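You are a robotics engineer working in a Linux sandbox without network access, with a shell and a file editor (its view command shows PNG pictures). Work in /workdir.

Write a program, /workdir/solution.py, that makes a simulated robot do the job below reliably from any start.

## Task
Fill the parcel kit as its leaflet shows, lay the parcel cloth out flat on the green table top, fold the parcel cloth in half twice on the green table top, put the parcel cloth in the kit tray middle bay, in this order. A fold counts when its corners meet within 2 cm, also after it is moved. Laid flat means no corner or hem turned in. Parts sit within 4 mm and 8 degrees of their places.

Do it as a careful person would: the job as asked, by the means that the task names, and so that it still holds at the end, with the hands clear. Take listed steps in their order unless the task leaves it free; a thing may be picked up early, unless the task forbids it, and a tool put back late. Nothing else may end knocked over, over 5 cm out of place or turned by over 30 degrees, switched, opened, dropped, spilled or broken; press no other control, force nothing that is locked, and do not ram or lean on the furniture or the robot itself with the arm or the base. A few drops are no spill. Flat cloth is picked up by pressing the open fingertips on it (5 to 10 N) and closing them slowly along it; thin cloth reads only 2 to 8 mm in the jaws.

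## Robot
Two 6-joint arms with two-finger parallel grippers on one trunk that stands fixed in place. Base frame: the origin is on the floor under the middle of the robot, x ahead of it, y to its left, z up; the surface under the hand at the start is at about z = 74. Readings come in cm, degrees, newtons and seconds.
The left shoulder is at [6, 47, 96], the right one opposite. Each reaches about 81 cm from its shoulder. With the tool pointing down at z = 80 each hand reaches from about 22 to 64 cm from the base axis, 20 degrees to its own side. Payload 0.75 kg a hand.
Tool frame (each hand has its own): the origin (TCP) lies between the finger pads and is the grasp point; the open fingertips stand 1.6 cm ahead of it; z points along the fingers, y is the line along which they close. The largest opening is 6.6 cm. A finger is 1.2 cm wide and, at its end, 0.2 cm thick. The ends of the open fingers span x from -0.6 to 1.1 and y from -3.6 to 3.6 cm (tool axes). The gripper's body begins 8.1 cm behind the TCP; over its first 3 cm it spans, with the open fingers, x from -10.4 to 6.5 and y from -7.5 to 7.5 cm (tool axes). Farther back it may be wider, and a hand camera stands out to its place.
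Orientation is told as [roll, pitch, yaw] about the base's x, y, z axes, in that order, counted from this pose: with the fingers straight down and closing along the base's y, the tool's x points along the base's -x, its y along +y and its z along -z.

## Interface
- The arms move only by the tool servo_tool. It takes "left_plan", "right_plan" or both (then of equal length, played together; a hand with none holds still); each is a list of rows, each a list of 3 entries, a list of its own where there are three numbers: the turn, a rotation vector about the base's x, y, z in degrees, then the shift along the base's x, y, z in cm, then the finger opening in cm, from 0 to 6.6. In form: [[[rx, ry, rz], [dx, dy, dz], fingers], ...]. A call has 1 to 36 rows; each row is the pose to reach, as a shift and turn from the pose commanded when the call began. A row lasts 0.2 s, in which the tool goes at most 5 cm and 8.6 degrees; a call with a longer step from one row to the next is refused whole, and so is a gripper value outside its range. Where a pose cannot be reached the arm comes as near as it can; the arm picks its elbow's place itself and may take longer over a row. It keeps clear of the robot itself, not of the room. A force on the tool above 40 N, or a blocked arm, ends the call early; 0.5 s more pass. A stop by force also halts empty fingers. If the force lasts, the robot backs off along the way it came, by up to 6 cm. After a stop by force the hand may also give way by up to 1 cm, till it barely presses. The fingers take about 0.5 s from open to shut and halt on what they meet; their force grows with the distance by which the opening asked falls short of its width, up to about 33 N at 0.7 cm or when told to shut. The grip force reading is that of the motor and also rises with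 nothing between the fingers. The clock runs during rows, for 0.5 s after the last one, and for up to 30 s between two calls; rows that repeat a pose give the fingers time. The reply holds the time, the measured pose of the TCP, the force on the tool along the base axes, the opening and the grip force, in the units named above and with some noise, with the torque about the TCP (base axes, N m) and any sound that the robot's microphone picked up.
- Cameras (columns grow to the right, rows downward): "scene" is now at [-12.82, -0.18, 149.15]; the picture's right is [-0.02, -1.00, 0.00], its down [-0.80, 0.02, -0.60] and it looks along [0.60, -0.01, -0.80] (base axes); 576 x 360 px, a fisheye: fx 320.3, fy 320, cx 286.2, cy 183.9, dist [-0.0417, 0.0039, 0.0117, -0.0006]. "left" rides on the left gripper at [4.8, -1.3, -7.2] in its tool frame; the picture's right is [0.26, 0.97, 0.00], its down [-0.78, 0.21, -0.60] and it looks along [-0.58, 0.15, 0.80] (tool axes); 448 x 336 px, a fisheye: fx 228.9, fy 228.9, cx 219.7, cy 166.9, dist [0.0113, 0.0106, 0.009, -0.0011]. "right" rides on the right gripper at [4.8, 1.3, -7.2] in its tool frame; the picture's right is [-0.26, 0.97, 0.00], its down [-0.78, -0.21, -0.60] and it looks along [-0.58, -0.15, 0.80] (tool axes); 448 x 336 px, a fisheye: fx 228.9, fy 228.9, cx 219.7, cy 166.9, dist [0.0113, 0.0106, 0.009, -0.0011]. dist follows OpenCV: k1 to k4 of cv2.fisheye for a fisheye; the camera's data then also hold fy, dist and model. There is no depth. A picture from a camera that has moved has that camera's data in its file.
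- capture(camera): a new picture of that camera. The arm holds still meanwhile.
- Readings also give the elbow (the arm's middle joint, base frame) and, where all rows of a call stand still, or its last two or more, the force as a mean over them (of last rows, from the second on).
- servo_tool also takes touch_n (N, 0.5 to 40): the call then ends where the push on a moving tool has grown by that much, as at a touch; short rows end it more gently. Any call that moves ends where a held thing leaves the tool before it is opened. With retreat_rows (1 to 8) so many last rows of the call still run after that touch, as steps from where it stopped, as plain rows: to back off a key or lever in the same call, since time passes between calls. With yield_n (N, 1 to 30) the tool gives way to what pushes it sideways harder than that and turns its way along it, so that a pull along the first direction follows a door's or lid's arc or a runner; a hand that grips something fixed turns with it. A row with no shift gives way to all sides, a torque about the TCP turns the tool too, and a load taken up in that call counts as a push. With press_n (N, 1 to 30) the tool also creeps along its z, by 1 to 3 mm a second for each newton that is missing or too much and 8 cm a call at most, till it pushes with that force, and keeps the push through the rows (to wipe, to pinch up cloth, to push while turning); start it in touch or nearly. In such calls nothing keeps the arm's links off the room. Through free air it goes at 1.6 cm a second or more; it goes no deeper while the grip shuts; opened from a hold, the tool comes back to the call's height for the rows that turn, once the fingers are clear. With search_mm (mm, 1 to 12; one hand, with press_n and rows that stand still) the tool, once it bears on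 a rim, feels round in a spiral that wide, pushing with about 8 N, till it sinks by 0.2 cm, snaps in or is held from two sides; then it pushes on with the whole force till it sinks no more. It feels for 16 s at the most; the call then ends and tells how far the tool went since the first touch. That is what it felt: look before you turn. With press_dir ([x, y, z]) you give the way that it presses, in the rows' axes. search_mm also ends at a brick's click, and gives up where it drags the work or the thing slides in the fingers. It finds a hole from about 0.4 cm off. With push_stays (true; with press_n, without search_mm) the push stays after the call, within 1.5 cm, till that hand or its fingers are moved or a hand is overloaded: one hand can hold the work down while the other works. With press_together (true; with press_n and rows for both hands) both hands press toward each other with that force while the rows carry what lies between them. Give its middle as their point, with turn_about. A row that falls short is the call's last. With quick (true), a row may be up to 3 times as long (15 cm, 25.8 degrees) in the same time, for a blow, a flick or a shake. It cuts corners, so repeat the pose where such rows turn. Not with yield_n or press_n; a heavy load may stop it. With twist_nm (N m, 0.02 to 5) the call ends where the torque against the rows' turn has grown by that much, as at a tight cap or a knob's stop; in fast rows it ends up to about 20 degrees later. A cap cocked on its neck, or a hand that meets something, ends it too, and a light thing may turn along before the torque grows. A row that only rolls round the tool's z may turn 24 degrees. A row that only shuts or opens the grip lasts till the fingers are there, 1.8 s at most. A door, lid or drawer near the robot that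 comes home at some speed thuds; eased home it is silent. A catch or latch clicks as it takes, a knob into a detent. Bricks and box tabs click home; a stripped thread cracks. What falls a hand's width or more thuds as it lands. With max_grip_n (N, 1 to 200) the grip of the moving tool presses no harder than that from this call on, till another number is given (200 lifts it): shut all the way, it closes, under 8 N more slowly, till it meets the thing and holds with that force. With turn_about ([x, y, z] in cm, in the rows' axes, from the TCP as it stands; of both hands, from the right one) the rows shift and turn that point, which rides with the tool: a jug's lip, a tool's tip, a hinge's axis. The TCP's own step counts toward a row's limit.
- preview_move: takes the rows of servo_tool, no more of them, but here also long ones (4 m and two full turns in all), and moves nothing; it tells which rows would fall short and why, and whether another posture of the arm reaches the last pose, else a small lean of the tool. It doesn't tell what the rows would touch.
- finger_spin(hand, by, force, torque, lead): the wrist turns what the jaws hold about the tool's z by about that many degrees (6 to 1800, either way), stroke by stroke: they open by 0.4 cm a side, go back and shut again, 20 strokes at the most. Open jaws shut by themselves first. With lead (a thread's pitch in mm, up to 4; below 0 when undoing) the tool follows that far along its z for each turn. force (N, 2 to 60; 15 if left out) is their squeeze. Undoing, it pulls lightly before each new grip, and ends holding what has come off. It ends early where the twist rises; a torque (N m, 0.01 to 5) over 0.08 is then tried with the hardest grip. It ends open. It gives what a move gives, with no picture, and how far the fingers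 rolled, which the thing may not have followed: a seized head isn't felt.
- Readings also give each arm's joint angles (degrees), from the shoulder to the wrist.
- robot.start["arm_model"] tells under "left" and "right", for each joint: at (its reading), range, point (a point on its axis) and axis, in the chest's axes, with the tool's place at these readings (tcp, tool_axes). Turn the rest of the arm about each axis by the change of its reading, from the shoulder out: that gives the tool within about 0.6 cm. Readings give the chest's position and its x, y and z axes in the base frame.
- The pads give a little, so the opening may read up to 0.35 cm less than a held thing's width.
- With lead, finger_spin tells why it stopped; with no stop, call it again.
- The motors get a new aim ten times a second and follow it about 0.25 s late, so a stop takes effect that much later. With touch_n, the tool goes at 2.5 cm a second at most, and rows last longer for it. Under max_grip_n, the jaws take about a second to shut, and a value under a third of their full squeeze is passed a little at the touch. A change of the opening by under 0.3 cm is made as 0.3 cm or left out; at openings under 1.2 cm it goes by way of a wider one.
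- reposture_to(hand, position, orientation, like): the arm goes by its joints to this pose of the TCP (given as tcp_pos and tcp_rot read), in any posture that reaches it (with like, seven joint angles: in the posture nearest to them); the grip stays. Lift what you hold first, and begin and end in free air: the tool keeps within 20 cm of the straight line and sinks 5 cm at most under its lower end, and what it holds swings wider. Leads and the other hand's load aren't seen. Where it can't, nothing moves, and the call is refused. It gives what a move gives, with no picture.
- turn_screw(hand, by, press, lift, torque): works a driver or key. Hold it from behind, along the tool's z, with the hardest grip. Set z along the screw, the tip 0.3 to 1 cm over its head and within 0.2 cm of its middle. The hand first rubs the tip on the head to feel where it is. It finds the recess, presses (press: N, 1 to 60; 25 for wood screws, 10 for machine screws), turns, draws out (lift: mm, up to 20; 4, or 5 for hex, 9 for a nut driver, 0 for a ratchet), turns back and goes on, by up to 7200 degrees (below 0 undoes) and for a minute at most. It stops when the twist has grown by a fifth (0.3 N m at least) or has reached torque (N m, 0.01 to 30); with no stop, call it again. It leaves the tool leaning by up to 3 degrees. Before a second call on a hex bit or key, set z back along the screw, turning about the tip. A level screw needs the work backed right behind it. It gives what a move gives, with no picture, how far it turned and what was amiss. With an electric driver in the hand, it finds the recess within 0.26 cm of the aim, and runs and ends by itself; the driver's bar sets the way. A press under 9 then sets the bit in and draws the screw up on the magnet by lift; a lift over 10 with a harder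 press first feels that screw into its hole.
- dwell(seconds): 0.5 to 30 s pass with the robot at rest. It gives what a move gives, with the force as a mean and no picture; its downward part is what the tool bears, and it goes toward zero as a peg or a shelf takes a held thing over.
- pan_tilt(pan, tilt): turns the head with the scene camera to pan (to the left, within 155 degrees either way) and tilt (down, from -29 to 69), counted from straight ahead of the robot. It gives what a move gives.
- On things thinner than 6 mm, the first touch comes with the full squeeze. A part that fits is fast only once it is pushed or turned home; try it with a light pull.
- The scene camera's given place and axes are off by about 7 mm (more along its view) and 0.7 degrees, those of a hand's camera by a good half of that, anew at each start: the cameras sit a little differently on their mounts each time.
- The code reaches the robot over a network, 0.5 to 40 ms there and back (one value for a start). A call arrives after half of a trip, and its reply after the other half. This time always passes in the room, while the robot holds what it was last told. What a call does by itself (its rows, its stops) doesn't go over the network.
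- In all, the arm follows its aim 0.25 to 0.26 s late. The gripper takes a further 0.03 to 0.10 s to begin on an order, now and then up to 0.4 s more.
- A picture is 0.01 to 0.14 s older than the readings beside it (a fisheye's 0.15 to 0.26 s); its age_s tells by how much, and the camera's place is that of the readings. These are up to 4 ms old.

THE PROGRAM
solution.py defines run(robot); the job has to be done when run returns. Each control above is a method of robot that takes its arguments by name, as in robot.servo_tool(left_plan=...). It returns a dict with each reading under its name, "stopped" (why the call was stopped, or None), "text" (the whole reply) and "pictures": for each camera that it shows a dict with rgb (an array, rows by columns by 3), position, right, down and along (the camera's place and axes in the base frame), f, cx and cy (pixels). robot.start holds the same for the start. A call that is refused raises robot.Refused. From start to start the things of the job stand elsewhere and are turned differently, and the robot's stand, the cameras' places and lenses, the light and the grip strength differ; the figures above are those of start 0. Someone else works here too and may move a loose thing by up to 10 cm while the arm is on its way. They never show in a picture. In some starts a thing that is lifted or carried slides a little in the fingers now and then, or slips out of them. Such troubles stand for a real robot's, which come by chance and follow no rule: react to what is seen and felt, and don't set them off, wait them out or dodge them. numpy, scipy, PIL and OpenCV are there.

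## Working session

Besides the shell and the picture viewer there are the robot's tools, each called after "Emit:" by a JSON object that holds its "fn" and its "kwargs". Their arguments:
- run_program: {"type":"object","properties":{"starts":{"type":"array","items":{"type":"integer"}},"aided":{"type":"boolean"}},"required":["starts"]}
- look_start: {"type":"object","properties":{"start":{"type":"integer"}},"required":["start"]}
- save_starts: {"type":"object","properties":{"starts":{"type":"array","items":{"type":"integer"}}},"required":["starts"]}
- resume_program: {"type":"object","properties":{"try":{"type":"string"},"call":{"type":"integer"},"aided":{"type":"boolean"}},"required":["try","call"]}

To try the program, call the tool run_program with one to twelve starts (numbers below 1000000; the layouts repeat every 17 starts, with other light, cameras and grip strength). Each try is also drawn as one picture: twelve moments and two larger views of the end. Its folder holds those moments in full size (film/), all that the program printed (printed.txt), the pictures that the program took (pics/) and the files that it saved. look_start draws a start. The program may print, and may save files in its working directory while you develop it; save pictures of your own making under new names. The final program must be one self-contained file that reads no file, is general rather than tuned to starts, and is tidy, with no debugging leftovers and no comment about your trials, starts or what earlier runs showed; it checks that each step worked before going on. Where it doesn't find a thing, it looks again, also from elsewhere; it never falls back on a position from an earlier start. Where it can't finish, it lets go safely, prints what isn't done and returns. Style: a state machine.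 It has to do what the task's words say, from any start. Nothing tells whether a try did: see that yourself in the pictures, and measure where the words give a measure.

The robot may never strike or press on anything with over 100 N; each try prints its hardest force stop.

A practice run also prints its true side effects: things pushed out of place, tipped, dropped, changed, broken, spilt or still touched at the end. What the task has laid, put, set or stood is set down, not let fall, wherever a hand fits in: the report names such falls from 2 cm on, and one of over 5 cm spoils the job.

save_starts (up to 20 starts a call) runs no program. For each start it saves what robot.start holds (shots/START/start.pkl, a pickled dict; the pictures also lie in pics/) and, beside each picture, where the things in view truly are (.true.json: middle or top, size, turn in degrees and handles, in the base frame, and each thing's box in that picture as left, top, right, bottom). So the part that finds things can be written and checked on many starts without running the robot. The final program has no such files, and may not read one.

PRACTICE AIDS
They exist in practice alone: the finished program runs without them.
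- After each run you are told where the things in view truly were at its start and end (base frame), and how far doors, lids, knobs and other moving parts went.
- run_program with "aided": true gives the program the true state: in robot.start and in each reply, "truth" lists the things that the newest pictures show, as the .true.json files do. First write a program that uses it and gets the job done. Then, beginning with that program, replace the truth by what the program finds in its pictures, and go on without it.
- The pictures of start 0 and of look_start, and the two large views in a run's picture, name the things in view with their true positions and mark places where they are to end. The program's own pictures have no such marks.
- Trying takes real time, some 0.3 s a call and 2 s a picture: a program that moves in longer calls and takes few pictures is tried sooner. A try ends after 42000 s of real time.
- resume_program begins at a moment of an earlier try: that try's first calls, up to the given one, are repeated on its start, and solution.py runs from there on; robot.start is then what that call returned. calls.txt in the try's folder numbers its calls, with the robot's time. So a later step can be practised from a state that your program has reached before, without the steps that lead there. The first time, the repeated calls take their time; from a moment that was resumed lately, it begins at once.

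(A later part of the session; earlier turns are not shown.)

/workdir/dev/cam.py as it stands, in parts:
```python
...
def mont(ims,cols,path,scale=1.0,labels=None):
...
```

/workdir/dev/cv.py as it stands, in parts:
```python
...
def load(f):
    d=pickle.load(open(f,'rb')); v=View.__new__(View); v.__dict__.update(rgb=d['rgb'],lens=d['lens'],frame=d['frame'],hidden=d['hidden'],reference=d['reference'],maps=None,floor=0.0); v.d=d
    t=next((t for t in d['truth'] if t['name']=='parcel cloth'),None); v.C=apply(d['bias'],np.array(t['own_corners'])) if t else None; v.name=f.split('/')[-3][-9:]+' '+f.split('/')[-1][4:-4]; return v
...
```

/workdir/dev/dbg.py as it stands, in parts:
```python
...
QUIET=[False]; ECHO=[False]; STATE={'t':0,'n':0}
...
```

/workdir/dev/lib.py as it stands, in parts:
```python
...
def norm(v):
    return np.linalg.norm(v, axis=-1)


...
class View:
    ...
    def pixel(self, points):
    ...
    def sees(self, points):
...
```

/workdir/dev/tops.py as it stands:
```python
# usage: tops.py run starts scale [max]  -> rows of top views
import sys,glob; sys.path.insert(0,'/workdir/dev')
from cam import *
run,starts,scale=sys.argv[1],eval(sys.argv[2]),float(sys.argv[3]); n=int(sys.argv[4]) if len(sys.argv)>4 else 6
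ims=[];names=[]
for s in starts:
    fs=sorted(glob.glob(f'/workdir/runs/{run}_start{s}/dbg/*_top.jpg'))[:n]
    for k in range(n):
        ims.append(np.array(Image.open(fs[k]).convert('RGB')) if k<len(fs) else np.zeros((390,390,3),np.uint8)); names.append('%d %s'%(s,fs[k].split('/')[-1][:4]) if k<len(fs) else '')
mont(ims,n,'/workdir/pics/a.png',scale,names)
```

View /workdir/pics/a.png

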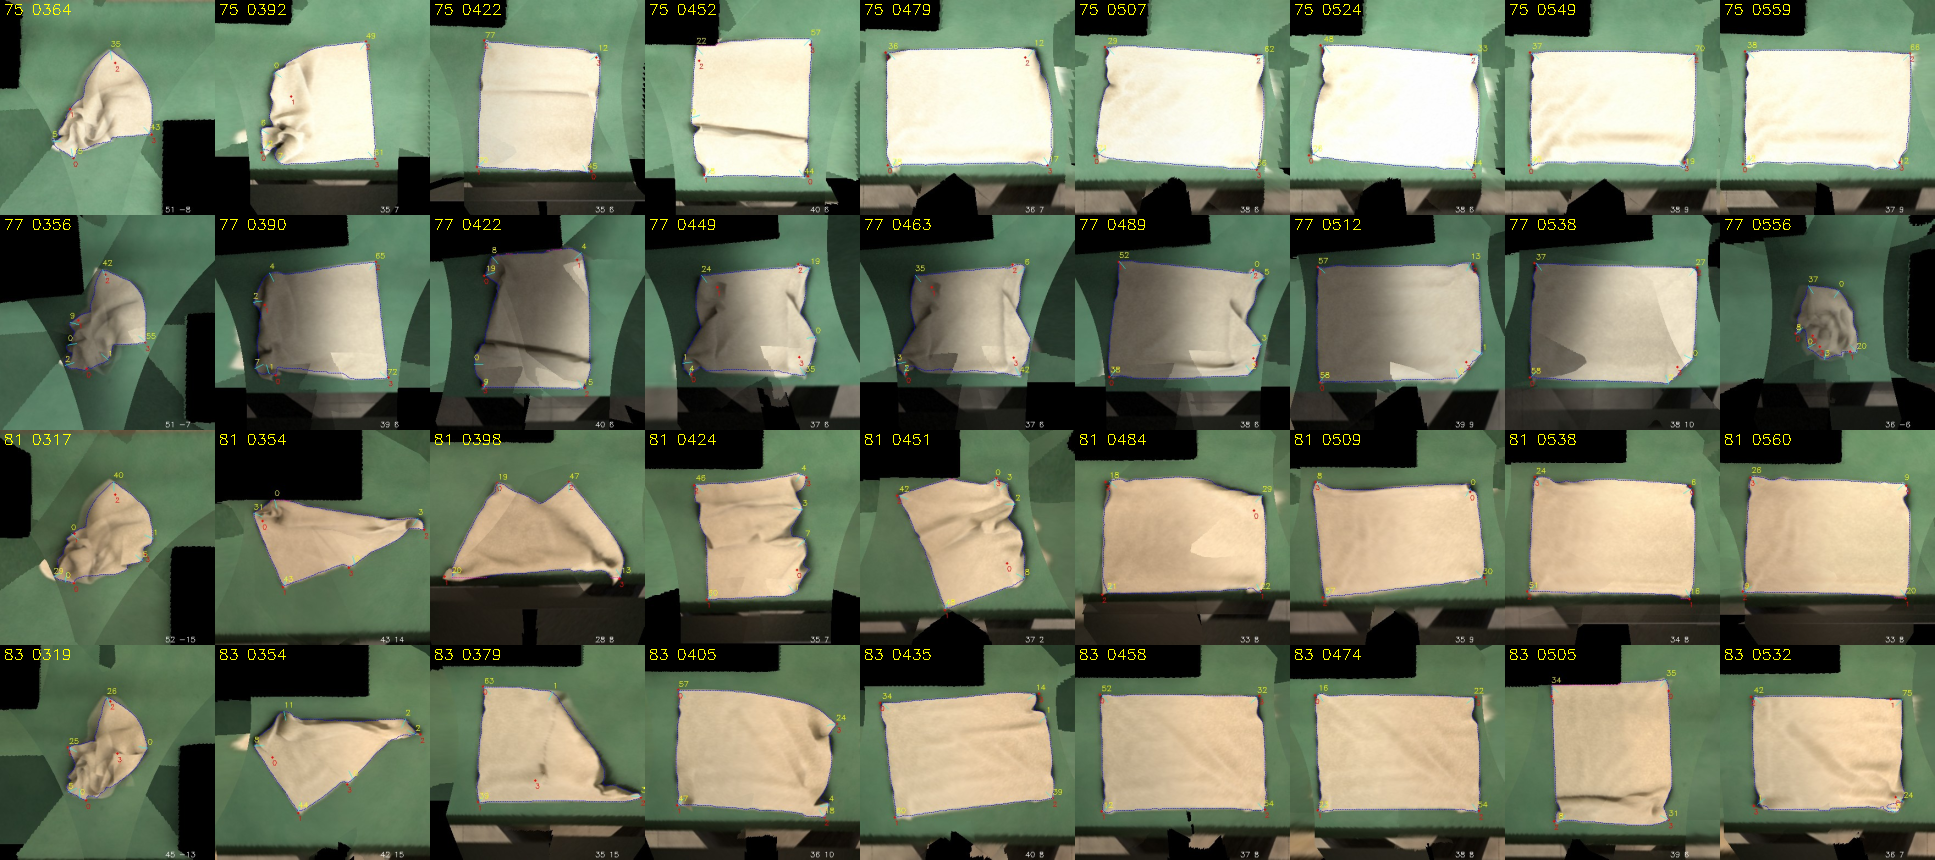

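```bash
cd /workdir; python3 dev/tl.py 021 "[75,77,81,83]" | cut -c1-150
```

```text
== 021_start75
 !the right camera's sightings do no -> [364 41m] 0.32 d 12.4 20.2 20.6 16.2
 SPREAD w0.43/0.21 c0(0.2|.16) c3(0.3|.43) s1. span 21.8 -> [392 49m] 0.60 d 16.1 29.7 28.7 23.4
 SPREAD w0.23/0.16 c2(0.2|.50) c3(0.1|.61) s-1 span 27.6 -> [422 57m] 0.75 d 28.8 28.6 28.7 31.9
 SPREAD w0.21/0.16 c1(0.3|.70) c0(1.0|.45) s1. span 24.6 -> [452 66m] 0.80 d 26.2 28.3 33.1 28.7
 SPREAD w0.23/0.20 c0(1.0|.45) c3(1.4|.58) s1. span 35.7 -> [479 75m] 0.95 d 28.4 27.7 40.3 35.2
 SPREAD w0.23/0.23 c1(0.7|.36) c2(3.0|.13) s-1 span 32.4 -> [507 83m] 0.95 d 27.5 28.8 41.0 38.1
 SMOOTH -> [524 87m] 0.95 d 27.8 28.9 41.2 37.9
 SPREAD w0.21/0.21 c0(1.0|.27) c3(0.1|.44) s1. span 36.7 -> [549 94m] 0.94 d 28.4 27.4 39.1 41.4
 SMOOTH -> [559 96m] 0.96 d 28.3 27.5 39.4 41.5
 SPREAD w0.00/0.23 w0.26 c1(0.6|.39) c2(0.1|.67) s-1 span 37.0 -> [592 105m] 0.98 d 29.4 28.5 41.2 40.5
 SMOOTH -> [610 109m] 0.98 d 29.4 29.0 41.1 40.4
 FOLD w0.81/1.02 -> [627 114m] 0.52 d 1.2 2.0 41.2 41.4
 FOLD OVER w0.38/0.26 -> [655 120m] 0.26 d 0.5 1.7 0.6 2.0 max 2.0
 STOW w0.68 [681 1438] REAL MIN 129.72 cpu 116.22
== 021_start77
 -> [356 42m] 0.28 d 12.5 19.8 16.3 13.3 max 24.1
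 SPREAD w0.25/0.25 c0(5.4|.03) c3(0.1|.55) s1. span 28.5 -> [390 51m] 0.69 d 18.0 29.4 28.4 30.0
 SPREAD w0.23/0.21 c3(0.4|.72) c2(0.2|.65) s1. span 27.5 -> [422 62m] 0.73 d 23.8 25.6 27.6 32.4
 SPREAD w0.32/0.25 c0(0.4|.19) c3(5.8|.01) s1. span 26.6 -> [449 72m] 0.62 d 22.9 23.4 27.4 21.2
 SPREAD !the cloth has been moved REGAIN -> [463 73m] 0.62 d 22.9 23.4 27.4 21.2
 SPREAD w0.32/0.29 c0(0.6|.02) c3(4.8|.43) s1. span 30.2 -> [489 84m] 0.82 d 29.1 22.1 36.6 34.0
 SPREAD w0.23/0.40 c1(0.2|.52) c2(3.4|.06) s-1 span 33.0 -> [512 91m] 0.96 d 29.1 24.7 37.2 39.1
 SPREAD w0.23/0.25 c1(0.2|.57) c2(0.7|.14) s-1 span 35.9 -> [538 99m] 0.96 d 28.8 25.5 37.1 40.9
 SPREAD FETCH w0.21 -> [556 105m] 0.18 d 14.5 3.8 7.2 10.3 max 14.5
 SPREAD [556 1132] REAL MIN 105.36 cpu 111.87
== 021_start81
 -> [317 37m] 0.32 d 12.5 16.8 19.6 14.1 max 24.6
 SPREAD w0.23/0.23 c0(5.3|.30) c2(3.3|.40) s-1 span 37.6 -> [354 44m] 0.43 d 17.3 21.1 24.7 38.3
 SPREAD w0.19/0.21 c1(0.3|.43) c3(1.6|.01) s1. span 42.2 -> [398 53m] 0.57 d 27.1 27.5 39.0 39.4
 SPREAD w0.21/0.17 c2(0.2|.47) c3(0.6|.13) s-1 span 24.6 -> [424 65m] 0.62 d 23.9 28.2 23.4 28.9
 SPREAD w0.25/0.21 c2(0.4|.47) c3(8.1|.03) s-1 span 24.1 -> [451 73m] 0.60 d 19.6 25.3 21.6 31.2
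 SPREAD w0.23/0.21 c2(0.5|.42) c1(0.4|.48) s1. span 37.2 -> [484 80m] 0.91 d 20.3 28.4 38.0 39.8
 SPREAD w0.25/0.21 c3(1.0|.18) c0(4.4|.30) s-1 span 37.2 -> [509 89m] 0.87 d 21.9 29.1 38.9 41.0
 SPREAD w0.21/0.25 c2(0.6|.57) c1(0.4|.30) s1. span 36.9 -> [538 95m] 0.95 d 28.3 28.8 39.1 40.9
 SMOOTH -> [560 99m] 0.96 d 28.4 28.8 39.3 41.1
 SPREAD FETCH w0.25 -> [578 105m] 0.19 d 11.1 14.7 4.6 8.6 max 19.2
 SPREAD [578 1162] REAL MIN 105.32 cpu 113.94
== 021_start83
 -> [319 40m] 0.26 d 14.0 13.4 14.3 15.8
 SPREAD w0.18/0.18 c0(4.9|.06) c2(1.3|.27) s-1 span 37.2 -> [354 48m] 0.46 d 15.5 22.3 20.1 36.5
 SPREAD w0.14/0.20 c1(0.3|.44) c2(1.3|.03) s1. span 35.1 -> [379 58m] 0.67 d 29.2 26.8 27.1 41.0
 SPREAD w0.19/0.19 c1(0.3|.39) c2(0.3|.03) s1. span 38.1 -> [405 67m] 0.90 d 29.0 23.7 40.8 37.2
 SPREAD w0.24/0.00 w0.25 c0(0.2|.57) c3(0.1|.25) s-1 span 38.0 -> [435 76m] 0.93 d 29.0 26.6 40.2 40.1
 SPREAD w0.22/0.23 c1(0.4|.60) c2(0.1|.40) s1. span 37.0 -> [458 83m] 0.96 d 29.3 28.6 40.2 41.0
 SMOOTH -> [474 86m] 0.95 d 28.9 28.7 40.6 40.5
 SPREAD w0.25/0.23 c2(0.2|.55) c3(0.6|.23) s1. span 25.1 -> [505 95m] 0.85 d 29.4 28.8 32.5 31.5
 SPREAD w0.22/0.41 c3(0.0|.31) c0(2.8|.36) s1. span 36.7 -> [532 105m] 0.86 d 24.6 27.4 35.8 35.2
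 SPREAD [532 1130] REAL MIN 105.27 cpu 94.47
```

```bash
cd /workdir; python3 dev/tops.py 021 "[76,78,80,82,84,85,86]" 0.62 7; python3 dev/tl.py 021 "[76,78,80,82,84,85,86]" | grep -v "STOW\|FOLD OVER\|REGAIN ->.*max" | cut -c1-130
```

```text
== 021_start76
 -> [335 37m] 0.34 d 12.0 20.1 18.8 18.5
 SPREAD w0.23/0.21 c0(0.1|.31) c3(0.2|.35) s1. span 35.1 -> [374 44m] 0.98 d 28.8 29.1 40.7 41.2
 SMOOTH -> [390 46m] 0.98 d 29.1 29.0 40.9 41.2
 FOLD w0.42/0.25 -> [408 49m] 0.50 d 6.1 1.6 41.4 37.0
== 021_start78
 -> [303 37m] 0.34 d 12.9 24.0 19.6 16.2
 SPREAD w0.27/0.34 c1(6.7|.25) c3(5.4|.19) s-1 span 22.7 -> [358 50m] 0.53 d 16.5 12.6 31.4 6.6
 SPREAD w0.23/0.30 c0(0.2|.31) c3(0.8|.03) s1. span 29.8 -> [384 63m] 0.81 d 28.1 25.3 34.6 34.9
 SPREAD w0.00/0.23 w0.23 c1(0.2|.61) c2(0.1|.34) s-1 span 37.9 -> [419 72m] 0.97 d 28.9 27.8 41.3 40.7
 SMOOTH -> [435 76m] 0.97 d 29.1 28.5 41.2 40.6
 FOLD w0.27/0.91 -> [452 81m] 0.52 d 2.7 1.1 41.0 41.2
== 021_start80
 -> [338 42m] 0.33 d 12.2 23.3 20.3 15.4
 SPREAD w0.00/0.24 w0.38 c0(5.6|.45) c3(0.1|.70) s1. span 34.3 -> [385 56m] 0.82 d 17.1 29.6 40.0 39.7
 SPREAD w0.19/0.22 c3(0.4|.38) c2(0.2|.75) s1. span 27.6 -> [413 66m] 0.81 d 27.1 26.0 31.1 37.2
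 SPREAD w0.35/0.22 c2(0.1|.61) c1(0.2|.56) s1. span 39.4 -> [446 74m] 0.96 d 26.5 28.4 41.4 40.5
 SMOOTH -> [468 78m] 0.96 d 26.5 28.8 41.0 40.5
 SPREAD w0.19/0.24 c3(0.6|.39) c0(0.2|.66) s-1 span 38.8 -> [493 86m] 0.97 d 28.0 28.9 40.4 41.0
 SMOOTH -> [509 89m] 0.96 d 28.4 29.3 39.9 41.2
 FOLD w0.22/0.89 -> [528 94m] 0.51 d 1.5 2.1 41.3 41.3
== 021_start82
 -> [296 34m] 0.32 d 13.0 25.3 17.7 14.2
 SPREAD w0.20/0.20 c0(5.1|.35) c3(0.0|.79) s1. span 27.0 -> [329 42m] 0.61 d 20.0 29.7 26.8 26.5
 SPREAD w0.16/0.23 c1(2.7|.50) c2(0.3|.56) s-1 span 24.3 -> [354 50m] 0.75 d 16.7 29.5 37.4 32.5
 SPREAD w0.21/0.20 c0(1.6|.08) c3(0.2|.67) s1. span 35.6 -> [378 60m] 0.97 d 28.9 28.3 39.3 40.8
 SMOOTH -> [389 63m] 0.96 d 28.8 28.4 38.9 40.8
 SPREAD w0.11/0.20 w0.23 c1(0.3|.60) c2(0.1|.70) s-1 span 36.9 -> [421 72m] 0.99 d 29.0 29.6 40.9 41.1
 SMOOTH -> [435 74m] 0.98 d 29.1 29.6 40.8 40.9
 FOLD w0.23/0.90 -> [452 80m] 0.50 d 2.2 2.4 39.1 41.3
== 021_start84
 -> [340 39m] 0.30 d 12.7 20.9 18.2 16.1 max 24.4
 SPREAD w0.23/0.23 c0(5.5|.27) c3(0.2|.51) s1. span 36.9 -> [383 48m] 0.93 d 25.0 29.4 36.6 41.4
 SMOOTH -> [399 49m] 0.93 d 25.0 29.3 36.5 41.4
 SPREAD w0.23/0.23 c1(0.4|.52) c2(0.1|.59) s-1 span 37.3 -> [424 59m] 0.93 d 27.3 28.9 37.6 39.3
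 SMOOTH -> [446 63m] 0.95 d 28.3 29.2 38.0 40.2
 SPREAD w0.21/0.19 c0(1.2|.64) c3(0.5|.43) s1. span 35.8 -> [469 71m] 0.95 d 28.9 29.3 34.9 41.5
 SMOOTH -> [479 73m] 0.96 d 28.7 29.4 37.6 41.5
 FOLD w0.23/0.21 -> [496 78m] 0.51 d 2.5 4.5 39.5 41.7
== 021_start85
 -> [341 44m] 0.33 d 11.8 21.7 24.6 17.7
 SPREAD w0.20/0.20 !the cloth has left the fingers REGAIN -> [364 50m] 0.24 d 9.7 26.7 10.2 13.9
 SPREAD w0.70/0.31 c3(1.7|.09) c2(12.6|.30) s-1 span 33.7 -> [399 63m] 0.65 d 22.7 28.5 33.5 17.5
 SPREAD w0.20/0.27 c1(0.2|.71) c2(12.9|.29) s1. span 24.5 -> [427 72m] 0.68 d 27.1 24.3 30.8 20.6
 SPREAD w0.23/0.23 c0(0.4|.51) c3(0.1|.62) s-1 span 37.1 -> [461 81m] 0.91 d 28.8 23.3 40.8 40.1
 SPREAD w0.23/0.23 c0(0.1|.57) c3(0.4|.65) s-1 span 36.8 -> [489 89m] 0.98 d 28.9 28.0 40.8 40.6
 SPREAD w0.23/0.20 c0(0.2|.48) c3(0.1|.59) s-1 span 36.8 -> [517 96m] 0.97 d 28.8 28.2 41.2 40.6
 SMOOTH -> [530 98m] 0.96 d 28.8 28.1 40.7 40.6
 SPREAD w0.04/0.20 w0.08 w0.08 c2(1.1|.58) c3(0.1|.35) s1. span 27.2 -> [577 111m] 0.76 d 28.8 28.0 33.2 30.4
 SPREAD [577 1188] REAL MIN 111.12 cpu 101.17
== 021_start86
 -> [329 39m] 0.29 d 13.2 22.4 13.9 14.4
 SPREAD w0.27/0.22 c0(5.5|.06) c3(0.3|.53) s1. span 34.5 -> [366 49m] 0.68 d 14.2 28.4 33.9 33.8
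 SPREAD w0.19/0.27 c3(0.3|.12) c2(0.4|.80) s1. span 27.1 -> [392 58m] 0.79 d 27.3 28.8 28.1 34.3
 SPREAD w0.35/0.16 c2(1.1|.20) c1(0.1|.54) s1. span 37.5 -> [419 68m] 0.95 d 26.7 29.4 41.4 40.0
 SMOOTH -> [432 70m] 0.97 d 28.7 29.4 41.4 40.5
 FOLD w0.24/0.24 -> [450 75m] 0.52 d 3.2 3.0 41.0 41.3
```

View /workdir/pics/a.png

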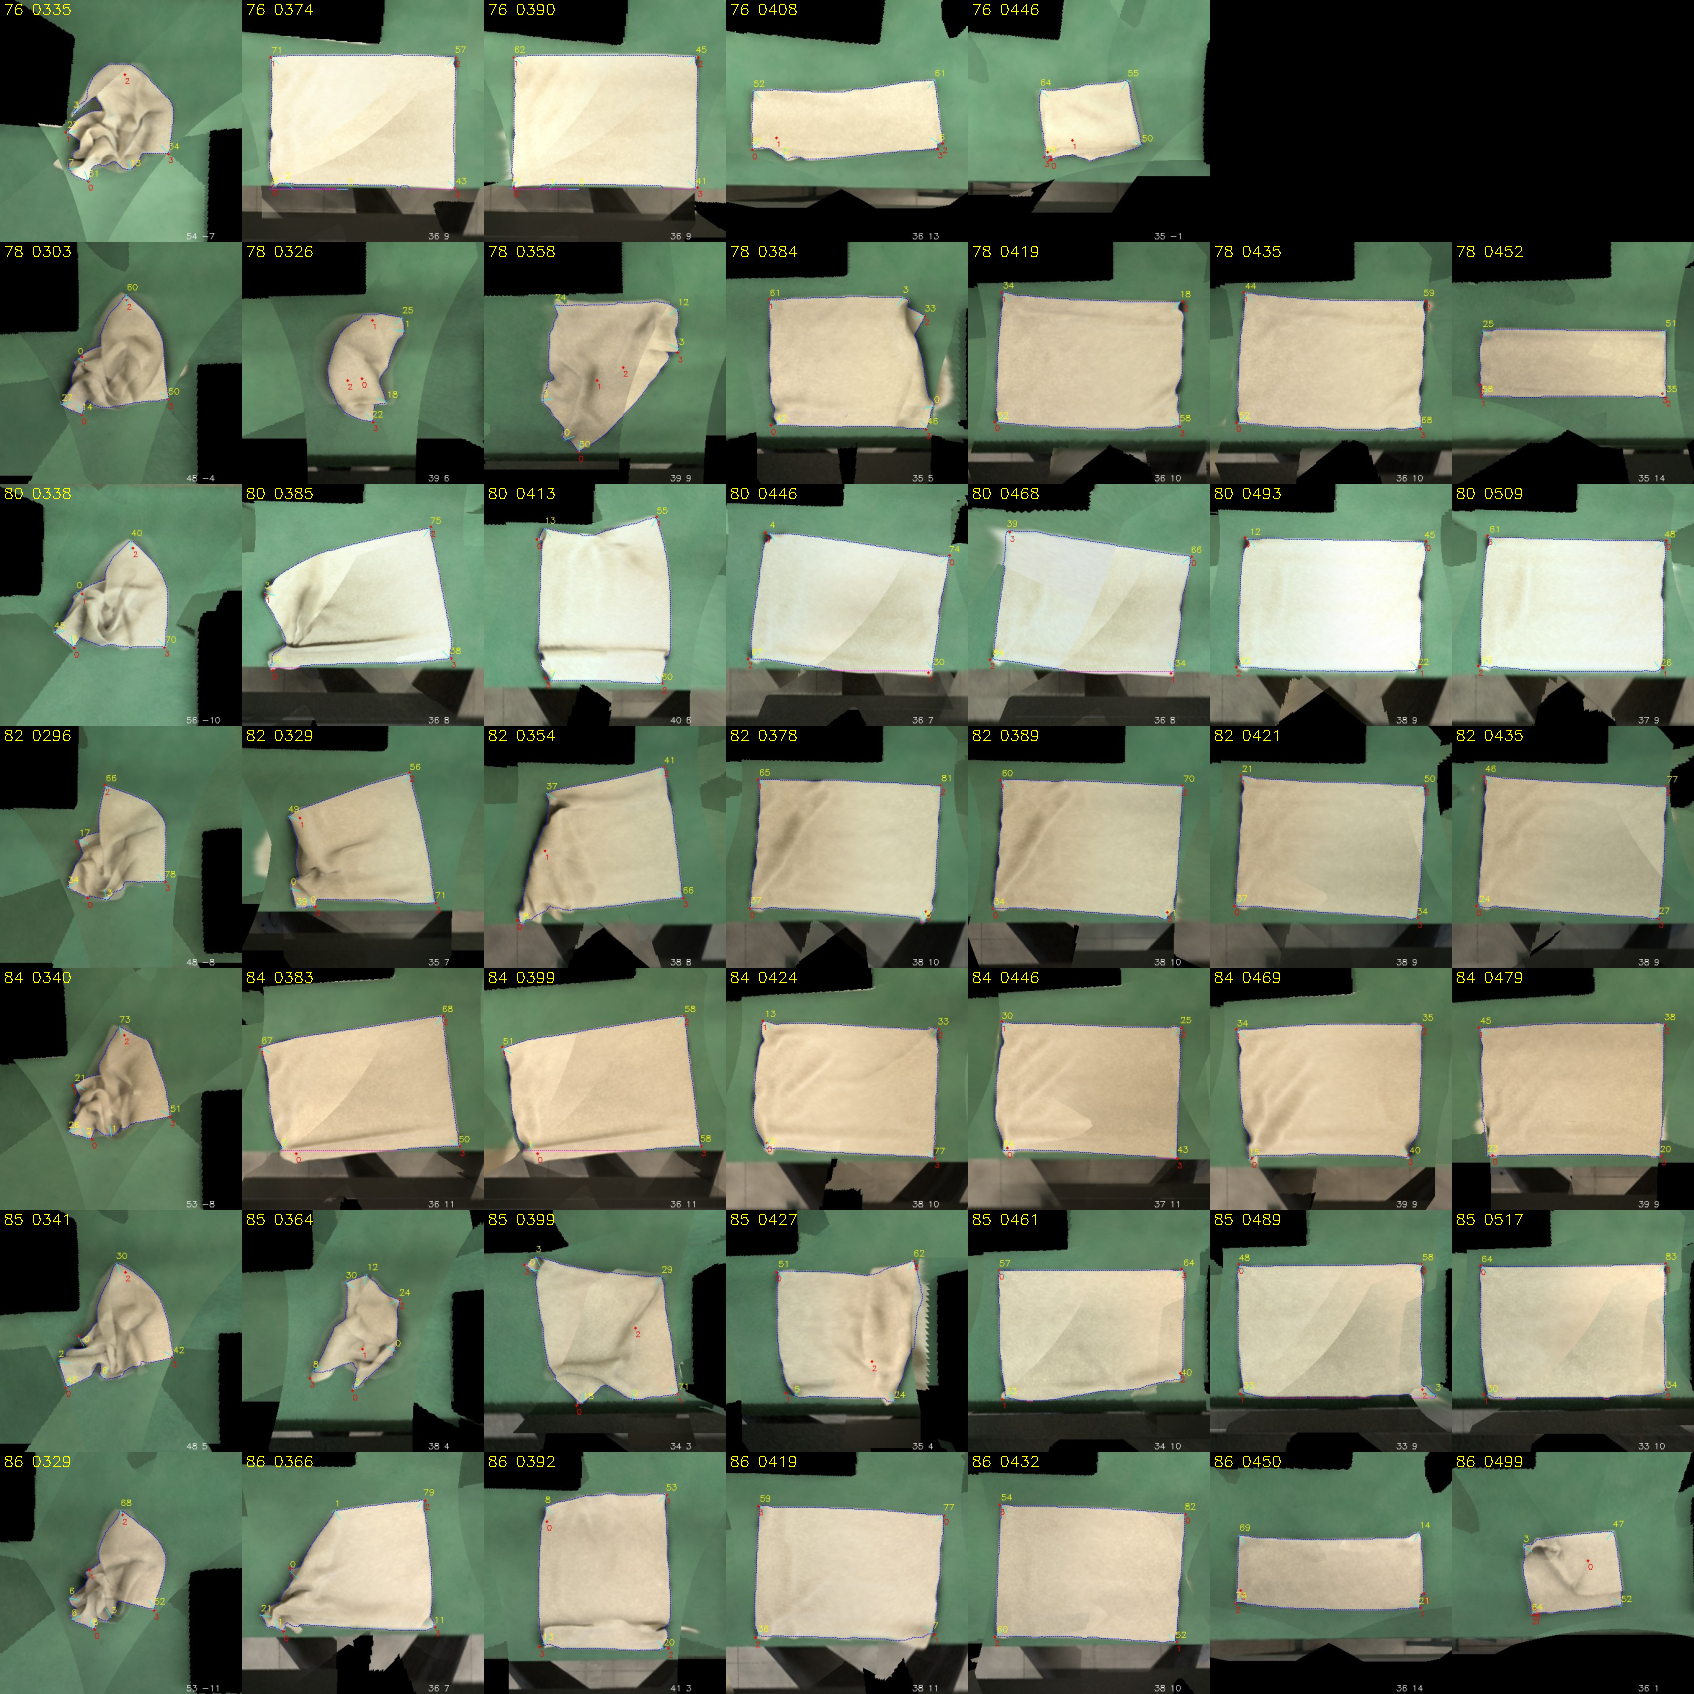

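```bash
cd /workdir; cat dev/cv.py; cat > dev/t40.py <<'E'
# close top views of the first heap
import sys,glob,pickle; sys.path.insert(0,'/workdir/dev')
from cam import *
import cv
E
ls runs/021_start80/keep | head -60 | tr '\n' ' '
```

```text
# helpers to look at kept cloth views offline
import sys,glob,pickle; sys.path.insert(0,'/workdir/dev')
import dbg; dbg.ECHO[0]=True
from lib import *
from cam import mont
def load(f):
    d=pickle.load(open(f,'rb')); v=View.__new__(View); v.__dict__.update(rgb=d['rgb'],lens=d['lens'],frame=d['frame'],hidden=d['hidden'],reference=d['reference'],maps=None,floor=0.0); v.d=d
    t=next((t for t in d['truth'] if t['name']=='parcel cloth'),None); v.C=apply(d['bias'],np.array(t['own_corners'])) if t else None; v.name=f.split('/')[-3][-9:]+' '+f.split('/')[-1][4:-4]; return v
def views(run,pat): return [load(f) for f in sorted(glob.glob(f'/workdir/runs/{run}/keep/view*_{pat}.pkl'))]
def ortho(v,c,half=22,step=.1,h=.1,mark=True):
    g=np.arange(half,-half,-step); P=on_table(mesh(g+c[0],g+c[1]),h).reshape(len(g),len(g),3)
    m=v.pixel(P).astype(np.float32); im=cv2.remap(v.rgb,m[...,0],m[...,1],cv2.INTER_LINEAR)
    if mark and v.C is not None:
        for k,p in enumerate(v.C):
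            p=v.eye+(p-v.eye)*(TABLE+h-v.eye[2])/(p[2]-v.eye[2]); u=(int((c[1]+half-p[1])/step),int((c[0]+half-p[0])/step)); cv2.circle(im,u,3,(255,0,0),-1); cv2.putText(im,str(k),(u[0]+4,u[1]-4),0,.5,(255,0,0),1)
    return im
def masked(vs,leaf):
    for v in vs:
        for p in LEAFLET.pieces(): v.hide(apply(leaf,p),2)
        for p in TRAY.pieces(): v.hide(apply(v.d['tray'],p),2)
    return vs
def show(o,vs,c,H=27,marks=()):
    st=H/195; g=np.arange(H,-H,-st); P=on_table(mesh(g+c[0],g+c[1]),.15).reshape(len(g),len(g),3); acc=0;w=0
    for v in vs:
        k=v.sees(P)*(1/norm(P-v.eye))**8; acc=acc+k[...,None]*ortho(v,c,H,st,.15,False); w=w+k
    im=np.ascontiguousarray(np.uint8(acc/(w[...,None]+1e-40))[:390,:390]); U=lambda p:(int(round((c[1]+H-p[1])/st)),int(round((c[0]+H-p[0])/st)))
    for p,s in zip(o.rim,o.sure): cv2.circle(im,U(p),0,(0,0,255) if s else (255,0,255))
    if getattr(vs[0],'C',None) is not None:
        for p in vs[0].C: cv2.circle(im,U(p),3,(255,0,0),-1)
    for k in o.corners()[:6]:
        cv2.line(im,U(k.point),U(k.point+2.3*turn(2,k.inward)[:,0]),(0,255,255),1); cv2.putText(im,'%d'%(100*k.score),U(k.point+(1,0,0)),0,.45,(255,255,0),1)
    for p in marks: cv2.drawMarker(im,U(p),(255,255,255),0,8)
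    return im
ck0000.pkl ck0003.pkl ck0035.pkl ck0041.pkl ck0051.pkl ck0066.pkl ck0073.pkl ck0079.pkl ck0095.pkl ck0102.pkl ck0112.pkl ck0129.pkl ck0136.pkl ck0149.pkl ck0157.pkl ck0163.pkl ck0170.pkl ck0184.pkl ck0190.pkl ck0200.pkl ck0206.pkl ck0216.pkl ck0222.pkl ck0235.pkl ck0241.pkl ck0256.pkl ck0262.pkl ck0268.pkl ck0274.pkl ck0285.pkl ck0291.pkl ck0297.pkl ck0303.pkl ck0314.pkl ck0320.pkl ck0331.pkl ck0338.pkl ck0375.pkl ck0385.pkl ck0409.pkl ck0413.pkl ck0436.pkl ck0446.pkl ck0458.pkl ck0468.pkl ck0489.pkl ck0493.pkl ck0505.pkl ck0509.pkl ck0524.pkl ck0528.pkl ck0551.pkl ck0557.pkl ck0586.pkl ck0590.pkl ck0591.pkl ck0593.pkl ck0600.pkl ck0623.pkl ck0625.pkl 
```

```bash
cd /workdir; cat > dev/t40.py <<'E'
# close top views of the first heap
from cv import *
dbg.ECHO[0]=False; dbg.QUIET[0]=True
ims=[];names=[]
for s in (75,76,77,78,80,81,82,83,84,85,86):
    fs=sorted(glob.glob(f'/workdir/runs/021_start{s}/keep/view*_v-*.pkl'))[:6]
    vs=[load(f) for f in fs]; vs=[v for v in vs if v.d['arm'] and v.C is not None]
    C=vs[0].C; c=(C[0]+C[3]+C[1])/3
    vs=[v for v in vs if norm(v.C-C).max()<.5]
    v=min(vs,key=lambda v:norm(v.eye-C[0])+100*(not v.sees(C[0][None])[0]))
    u=v.pixel(c[None])[0]; k=norm(v.eye-c)/v.lens[0]*15/200
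    w=15/norm(v.eye-c)*v.lens[0]
    M=np.array([[w/200,0,u[0]-w],[0,w/200,u[1]-w]]); im=cv2.warpAffine(v.rgb,M,(400,400),flags=cv2.INTER_CUBIC|cv2.WARP_INVERSE_MAP)
    for j,p in enumerate(v.pixel(C)):
        q=((p-(u-w))*200/w).astype(int); cv2.circle(im,tuple(q.tolist()),2,(255,0,0),-1); cv2.putText(im,str(j),(int(q[0])+4,int(q[1])-4),0,.5,(255,0,0),1)
    ims.append(im); names.append('%d d%.0f z%s'%(s,norm(v.eye-c),(C[:,2]-74).round(1)))
mont(ims,4,'/workdir/pics/a.png',1,names)
E
cd dev && python3 t40.py
```

```text
(no output)
```

View /workdir/pics/a.png

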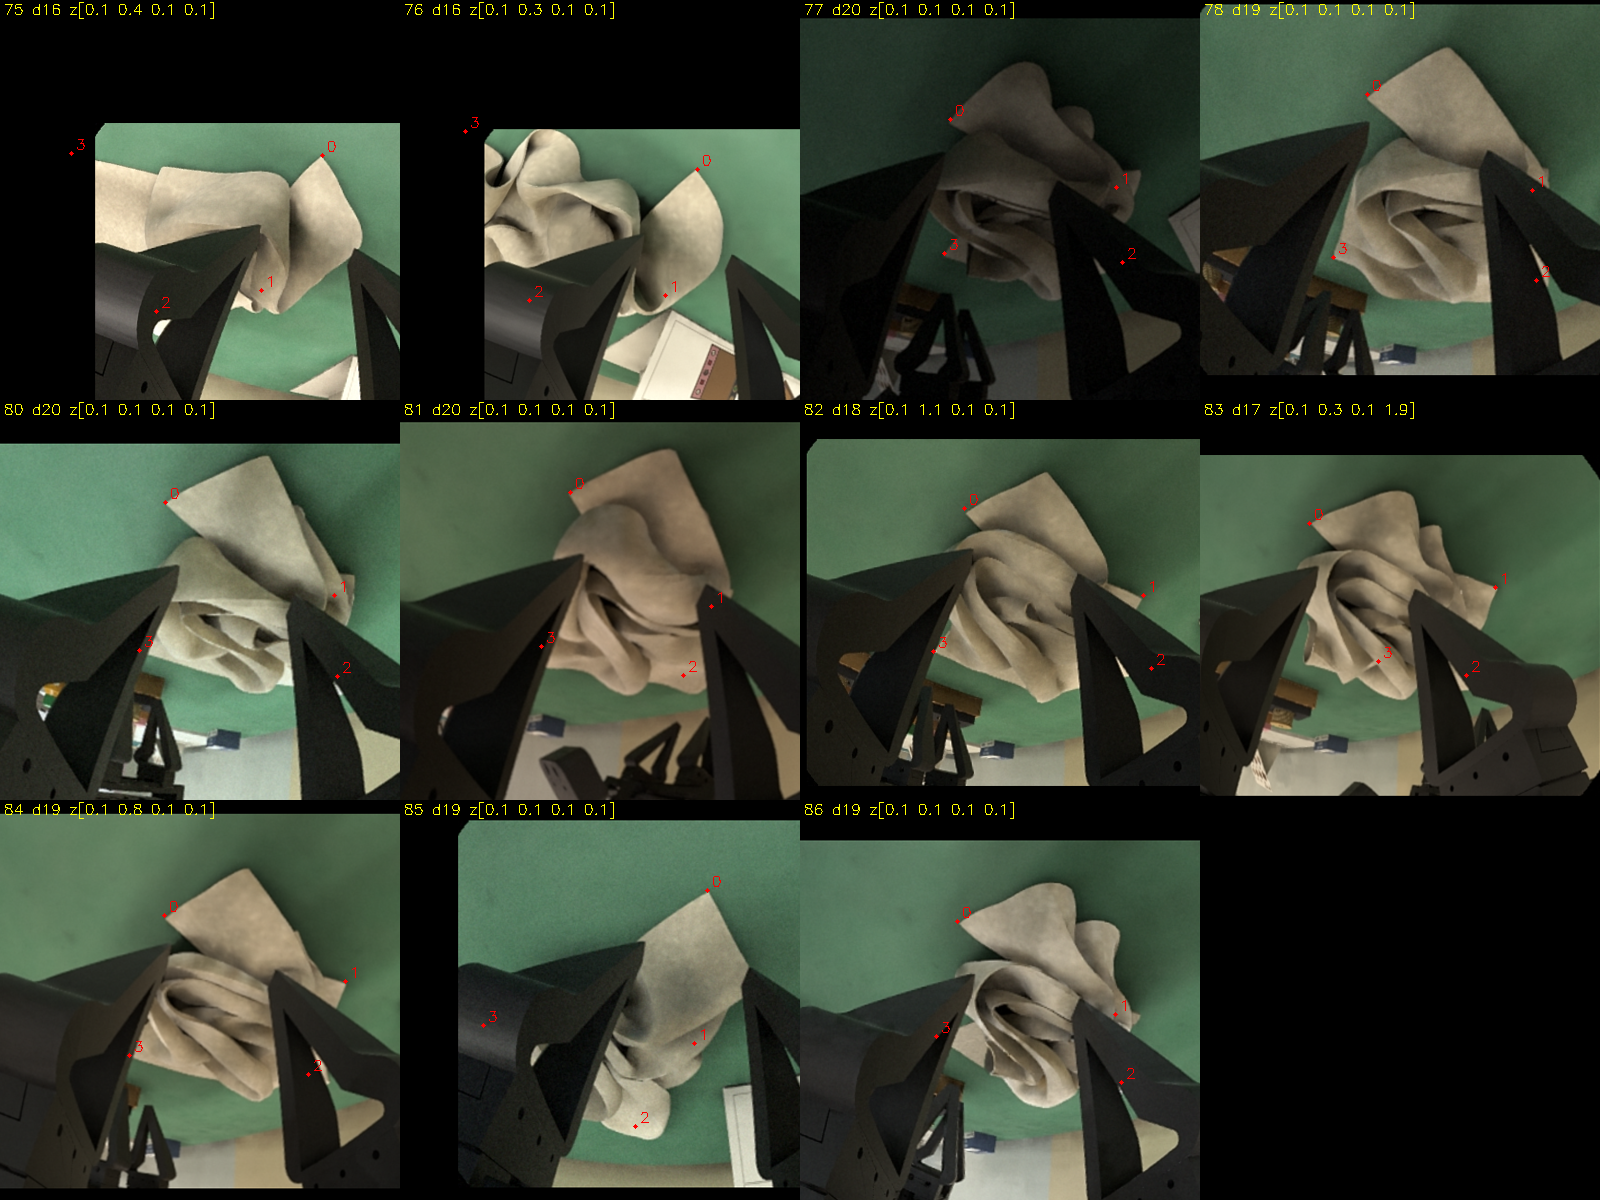

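```bash
cd /workdir
for s in 68 69 71 72; do echo == $s; grep -E "STATE fold|TRUE|lifted|fold way" runs/017_start$s/log.txt | awk '/STATE fold CHECK/{f=1} f{print; n++} n>9{exit}' | sed -E 's/([0-9]\.[0-9])[0-9]/\1/g' | cut -c1-220; done; grep -n "def crease_grabs" -A14 src_017/h_cloth.py
```

```text
== 68
[225 490] STATE fold CHECKPOINT 225 42.5 -17.9 490.2
[225 490] fold way ((33.5 29.9) (33.9 -11.9)) [28. 12.] 1.5
[228 494] TRUE before fold ((19.2 30.2 75.0) (48.3 28.9 74.1) (48.1 -11.7 74.7) (18.8 -10.9 74.1)) open 0.9 top 75.0 d01 29.2 d32 29.3 d03 41.2 d12 40.7 max 51.1
[234 512] lifted 0 ((left 5.5 0.8) (right 5.5 0.2))
[236 512] TRUE pinched ((22.0 30.9 74.7) (46.0 29.3 74.1) (46.0 -11.7 74.6) (20.7 -10.7 74.1)) open 0.8 top 78.4 d01 24.1 d32 25.3 d03 41.6 d12 41.0 max 48.9
[241 517] TRUE hanging ((24.0 34.0 79.0) (25.3 32.2 77.8) (24.3 -8.4 77.7) (22.7 -7.3 77.7)) open 0.1 top 92.5 d01 2.5 d32 1.9 d03 41.5 d12 40.7 max 42.5
[245 522] TRUE landing ((28.8 33.8 75.1) (28.1 32.3 74.1) (29.1 -8.8 74.1) (27.5 -7.6 74.2)) open 0.4 top 77.3 d01 1.9 d32 2.0 d03 41.5 d12 41.2 max 42.7
[249 524] TRUE opened ((28.7 33.8 75.2) (28.0 32.3 74.1) (29.0 -8.7 74.1) (27.5 -7.6 74.3)) open 0.5 top 75.6 d01 2.0 d32 1.9 d03 41.5 d12 41.1 max 42.6
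[254 529] TRUE look ((28.7 33.8 75.2) (28.0 32.3 74.1) (29.0 -8.7 74.1) (27.5 -7.6 74.3)) open 0.5 top 75.6 d01 2.0 d32 1.9 d03 41.5 d12 41.1 max 42.6
[254 529] STATE fold2 CHECKPOINT 254 40.7 -14.4 529.4
== 69
[221 464] STATE fold CHECKPOINT 221 50.7 -21.5 463.7
[221 464] fold way ((39.8 30.0) (40.8 -10.2)) [28.   4.5] 1.6
[224 468] TRUE before fold ((27.6 27.0 74.1) (51.6 30.8 74.1) (52.8 -9.9 74.1) (23.6 -10.6 74.3)) open 0.9 top 76.0 d01 24.3 d32 29.2 d03 38.0 d12 40.8 max 50.0
[229 485] lifted 0 ((left 5.5 0.9) (right 5.5 0.8))
[231 485] TRUE pinched ((27.7 28.1 74.3) (49.5 30.7 74.1) (50.5 -10.3 74.1) (26.1 -10.9 74.3)) open 0.8 top 77.7 d01 21.9 d32 24.4 d03 39.2 d12 41.1 max 47.8
[236 491] TRUE hanging ((23.4 24.8 76.9) (24.8 25.0 80.2) (23.4 -15.7 80.5) (22.7 -16.0 75.7)) open 0.1 top 92.0 d01 3.6 d32 4.9 d03 40.9 d12 40.8 max 41.4
[240 495] TRUE landing ((26.9 24.5 75.6) (30.7 25.1 74.2) (30.4 -15.9 74.3) (25.3 -16.0 74.2)) open 0.5 top 76.2 d01 4.1 d32 5.1 d03 40.7 d12 41.1 max 41.5
[244 498] TRUE opened ((27.0 24.5 75.5) (30.6 25.1 74.2) (30.2 -15.9 74.4) (25.1 -15.9 74.2)) open 0.5 top 75.8 d01 3.9 d32 5.1 d03 40.6 d12 41.0 max 41.4
[249 504] TRUE look ((27.0 24.5 75.5) (30.6 25.1 74.2) (30.2 -15.9 74.4) (25.1 -15.9 74.2)) open 0.5 top 75.6 d01 3.9 d32 5.1 d03 40.6 d12 41.0 max 41.4
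[249 504] STATE fold2 CHECKPOINT 249 26.0 -14.2 503.7
== 71
[213 451] STATE fold CHECKPOINT 213 42.6 -11.7 450.6
[213 451] fold way ((35.2 29.3) (32.3 -11.9)) [28. 10.] 1.6
[216 455] TRUE before fold ((46.0 -13.1 74.1) (18.8 -9.5 74.1) (20.8 30.9 74.1) (49.8 28.2 74.1)) open 0.9 top 75.6 d01 27.4 d32 29.1 d03 41.5 d12 40.5 max 50.7
[221 470] lifted 0 ((left 5.5 0.2) (right 5.5 0.2))
[223 470] TRUE pinched ((44.5 -12.7 74.1) (19.6 -9.6 74.1) (23.9 31.2 74.1) (47.5 28.4 74.1)) open 0.8 top 77.7 d01 25.1 d32 23.8 d03 41.3 d12 41.2 max 48.6
[228 475] TRUE hanging ((23.2 -10.3 77.0) (23.2 -9.1 78.1) (24.3 31.9 78.8) (24.3 30.8 77.3)) open 0.0 top 91.9 d01 1.6 d32 1.9 d03 41.2 d12 41.1 max 42.3
[232 479] TRUE landing ((27.3 -10.5 74.1) (27.4 -9.1 74.3) (28.8 31.9 74.2) (27.6 31.0 74.5)) open 0.4 top 76.2 d01 1.4 d32 1.5 d03 41.6 d12 41.1 max 42.5
[236 482] TRUE opened ((27.3 -10.5 74.1) (27.4 -9.1 74.3) (28.5 31.6 74.2) (27.4 30.9 74.5)) open 0.5 top 75.5 d01 1.4 d32 1.3 d03 41.5 d12 40.8 max 42.2
[241 488] TRUE look ((27.3 -10.5 74.1) (27.4 -9.1 74.3) (28.5 31.6 74.2) (27.4 30.9 74.5)) open 0.5 top 75.4 d01 1.4 d32 1.3 d03 41.5 d12 40.8 max 42.2
[241 488] STATE fold2 CHECKPOINT 241 26.5 -6.9 487.9
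== 72
[168 396] STATE fold CHECKPOINT 168 50.1 -23.5 395.7
[168 396] fold way ((38.0 30.0) (38.4 -10.8)) [28. 12.] 1.7
[171 400] TRUE before fold ((23.9 30.9 75.1) (50.9 30.3 74.1) (52.6 -11.1 74.1) (23.7 -7.9 74.1)) open 0.9 top 75.5 d01 27.0 d32 29.1 d03 38.9 d12 41.5 max 51.0
[176 410] lifted 0 ((left 5.5 0.3) (right 5.5 0.2))
[178 410] TRUE pinched ((27.9 31.0 75.0) (48.6 29.9 74.1) (49.4 -11.8 74.1) (25.3 -10.2 74.2)) open 0.8 top 78.2 d01 20.8 d32 24.2 d03 41.4 d12 41.7 max 48.0
[183 416] TRUE hanging ((22.5 34.5 80.9) (24.7 32.1 79.0) (24.7 -9.3 81.4) (23.3 -6.3 77.2)) open 0.1 top 92.3 d01 3.8 d32 5.3 d03 41.1 d12 41.6 max 43.9
[187 420] TRUE landing ((30.2 34.1 74.9) (28.9 31.3 74.1) (34.0 -10.1 74.2) (27.0 -7.1 74.4)) open 0.4 top 76.6 d01 3.2 d32 7.6 d03 41.5 d12 41.8 max 44.4
[191 428] TRUE opened ((29.7 33.7 75.3) (28.8 31.1 74.1) (34.0 -10.1 74.4) (27.1 -7.2 74.3)) open 0.5 top 76.8 d01 3.0 d32 7.5 d03 41.1 d12 41.6 max 44.1
[196 434] TRUE look ((29.4 33.6 75.2) (28.8 31.1 74.1) (34.0 -10.1 74.4) (28.0 -7.5 74.3)) open 0.5 top 77.8 d01 2.8 d32 6.5 d03 41.2 d12 41.6 max 44.0
[196 434] STATE fold2 CHECKPOINT 196 26.7 -6.4 434.4
281:    def crease_grabs(self, ends, tips, away):
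282-        """The grabs that lift the cloth by the crease between its ends, and trail its hems to the place for their tips."""
283-        across, layers = unit(ends[0] - ends[1]), self.folds + 1
284-        opening, inset = ((5.5, 2.8), (6.4, 1.3))[self.folds]
285-        hang = (self.SIZES[self.folds][0] - opening) / 2
286-        side = np.cross(Z, away) * np.sign(np.cross(Z, away) @ across)
287-        swivel, half = wrap(heading(side) - heading(across)), norm(ends[0] - ends[1]) / 2 - inset
288-        way = trailing(tips - (hang + 0.5) * away, away, hang, 5) + 0.3 * layers * Z
289-        middle = ends.mean(0) + dbg.V.get('bias', (0.33, 0.95))[self.folds] * turn(2, -swivel) @ away
290-        grabs = {}
291-        for arm, sense in zip(self.rig.arms, (1, -1)):
292-            grab = grabs[arm] = Grab(middle + sense * half * across, heading(across) + 90, opening)
293-            last = tips - (hang + 0.5) * away + 0.7 * layers * Z
294-            grab.stops = np.vstack([grab.point + (hang + 5) * Z, np.vstack([way, last]) + sense * half * side])
295-            grab.spins = swivel * np.r_[0, np.ones(len(way) + 1)]
```

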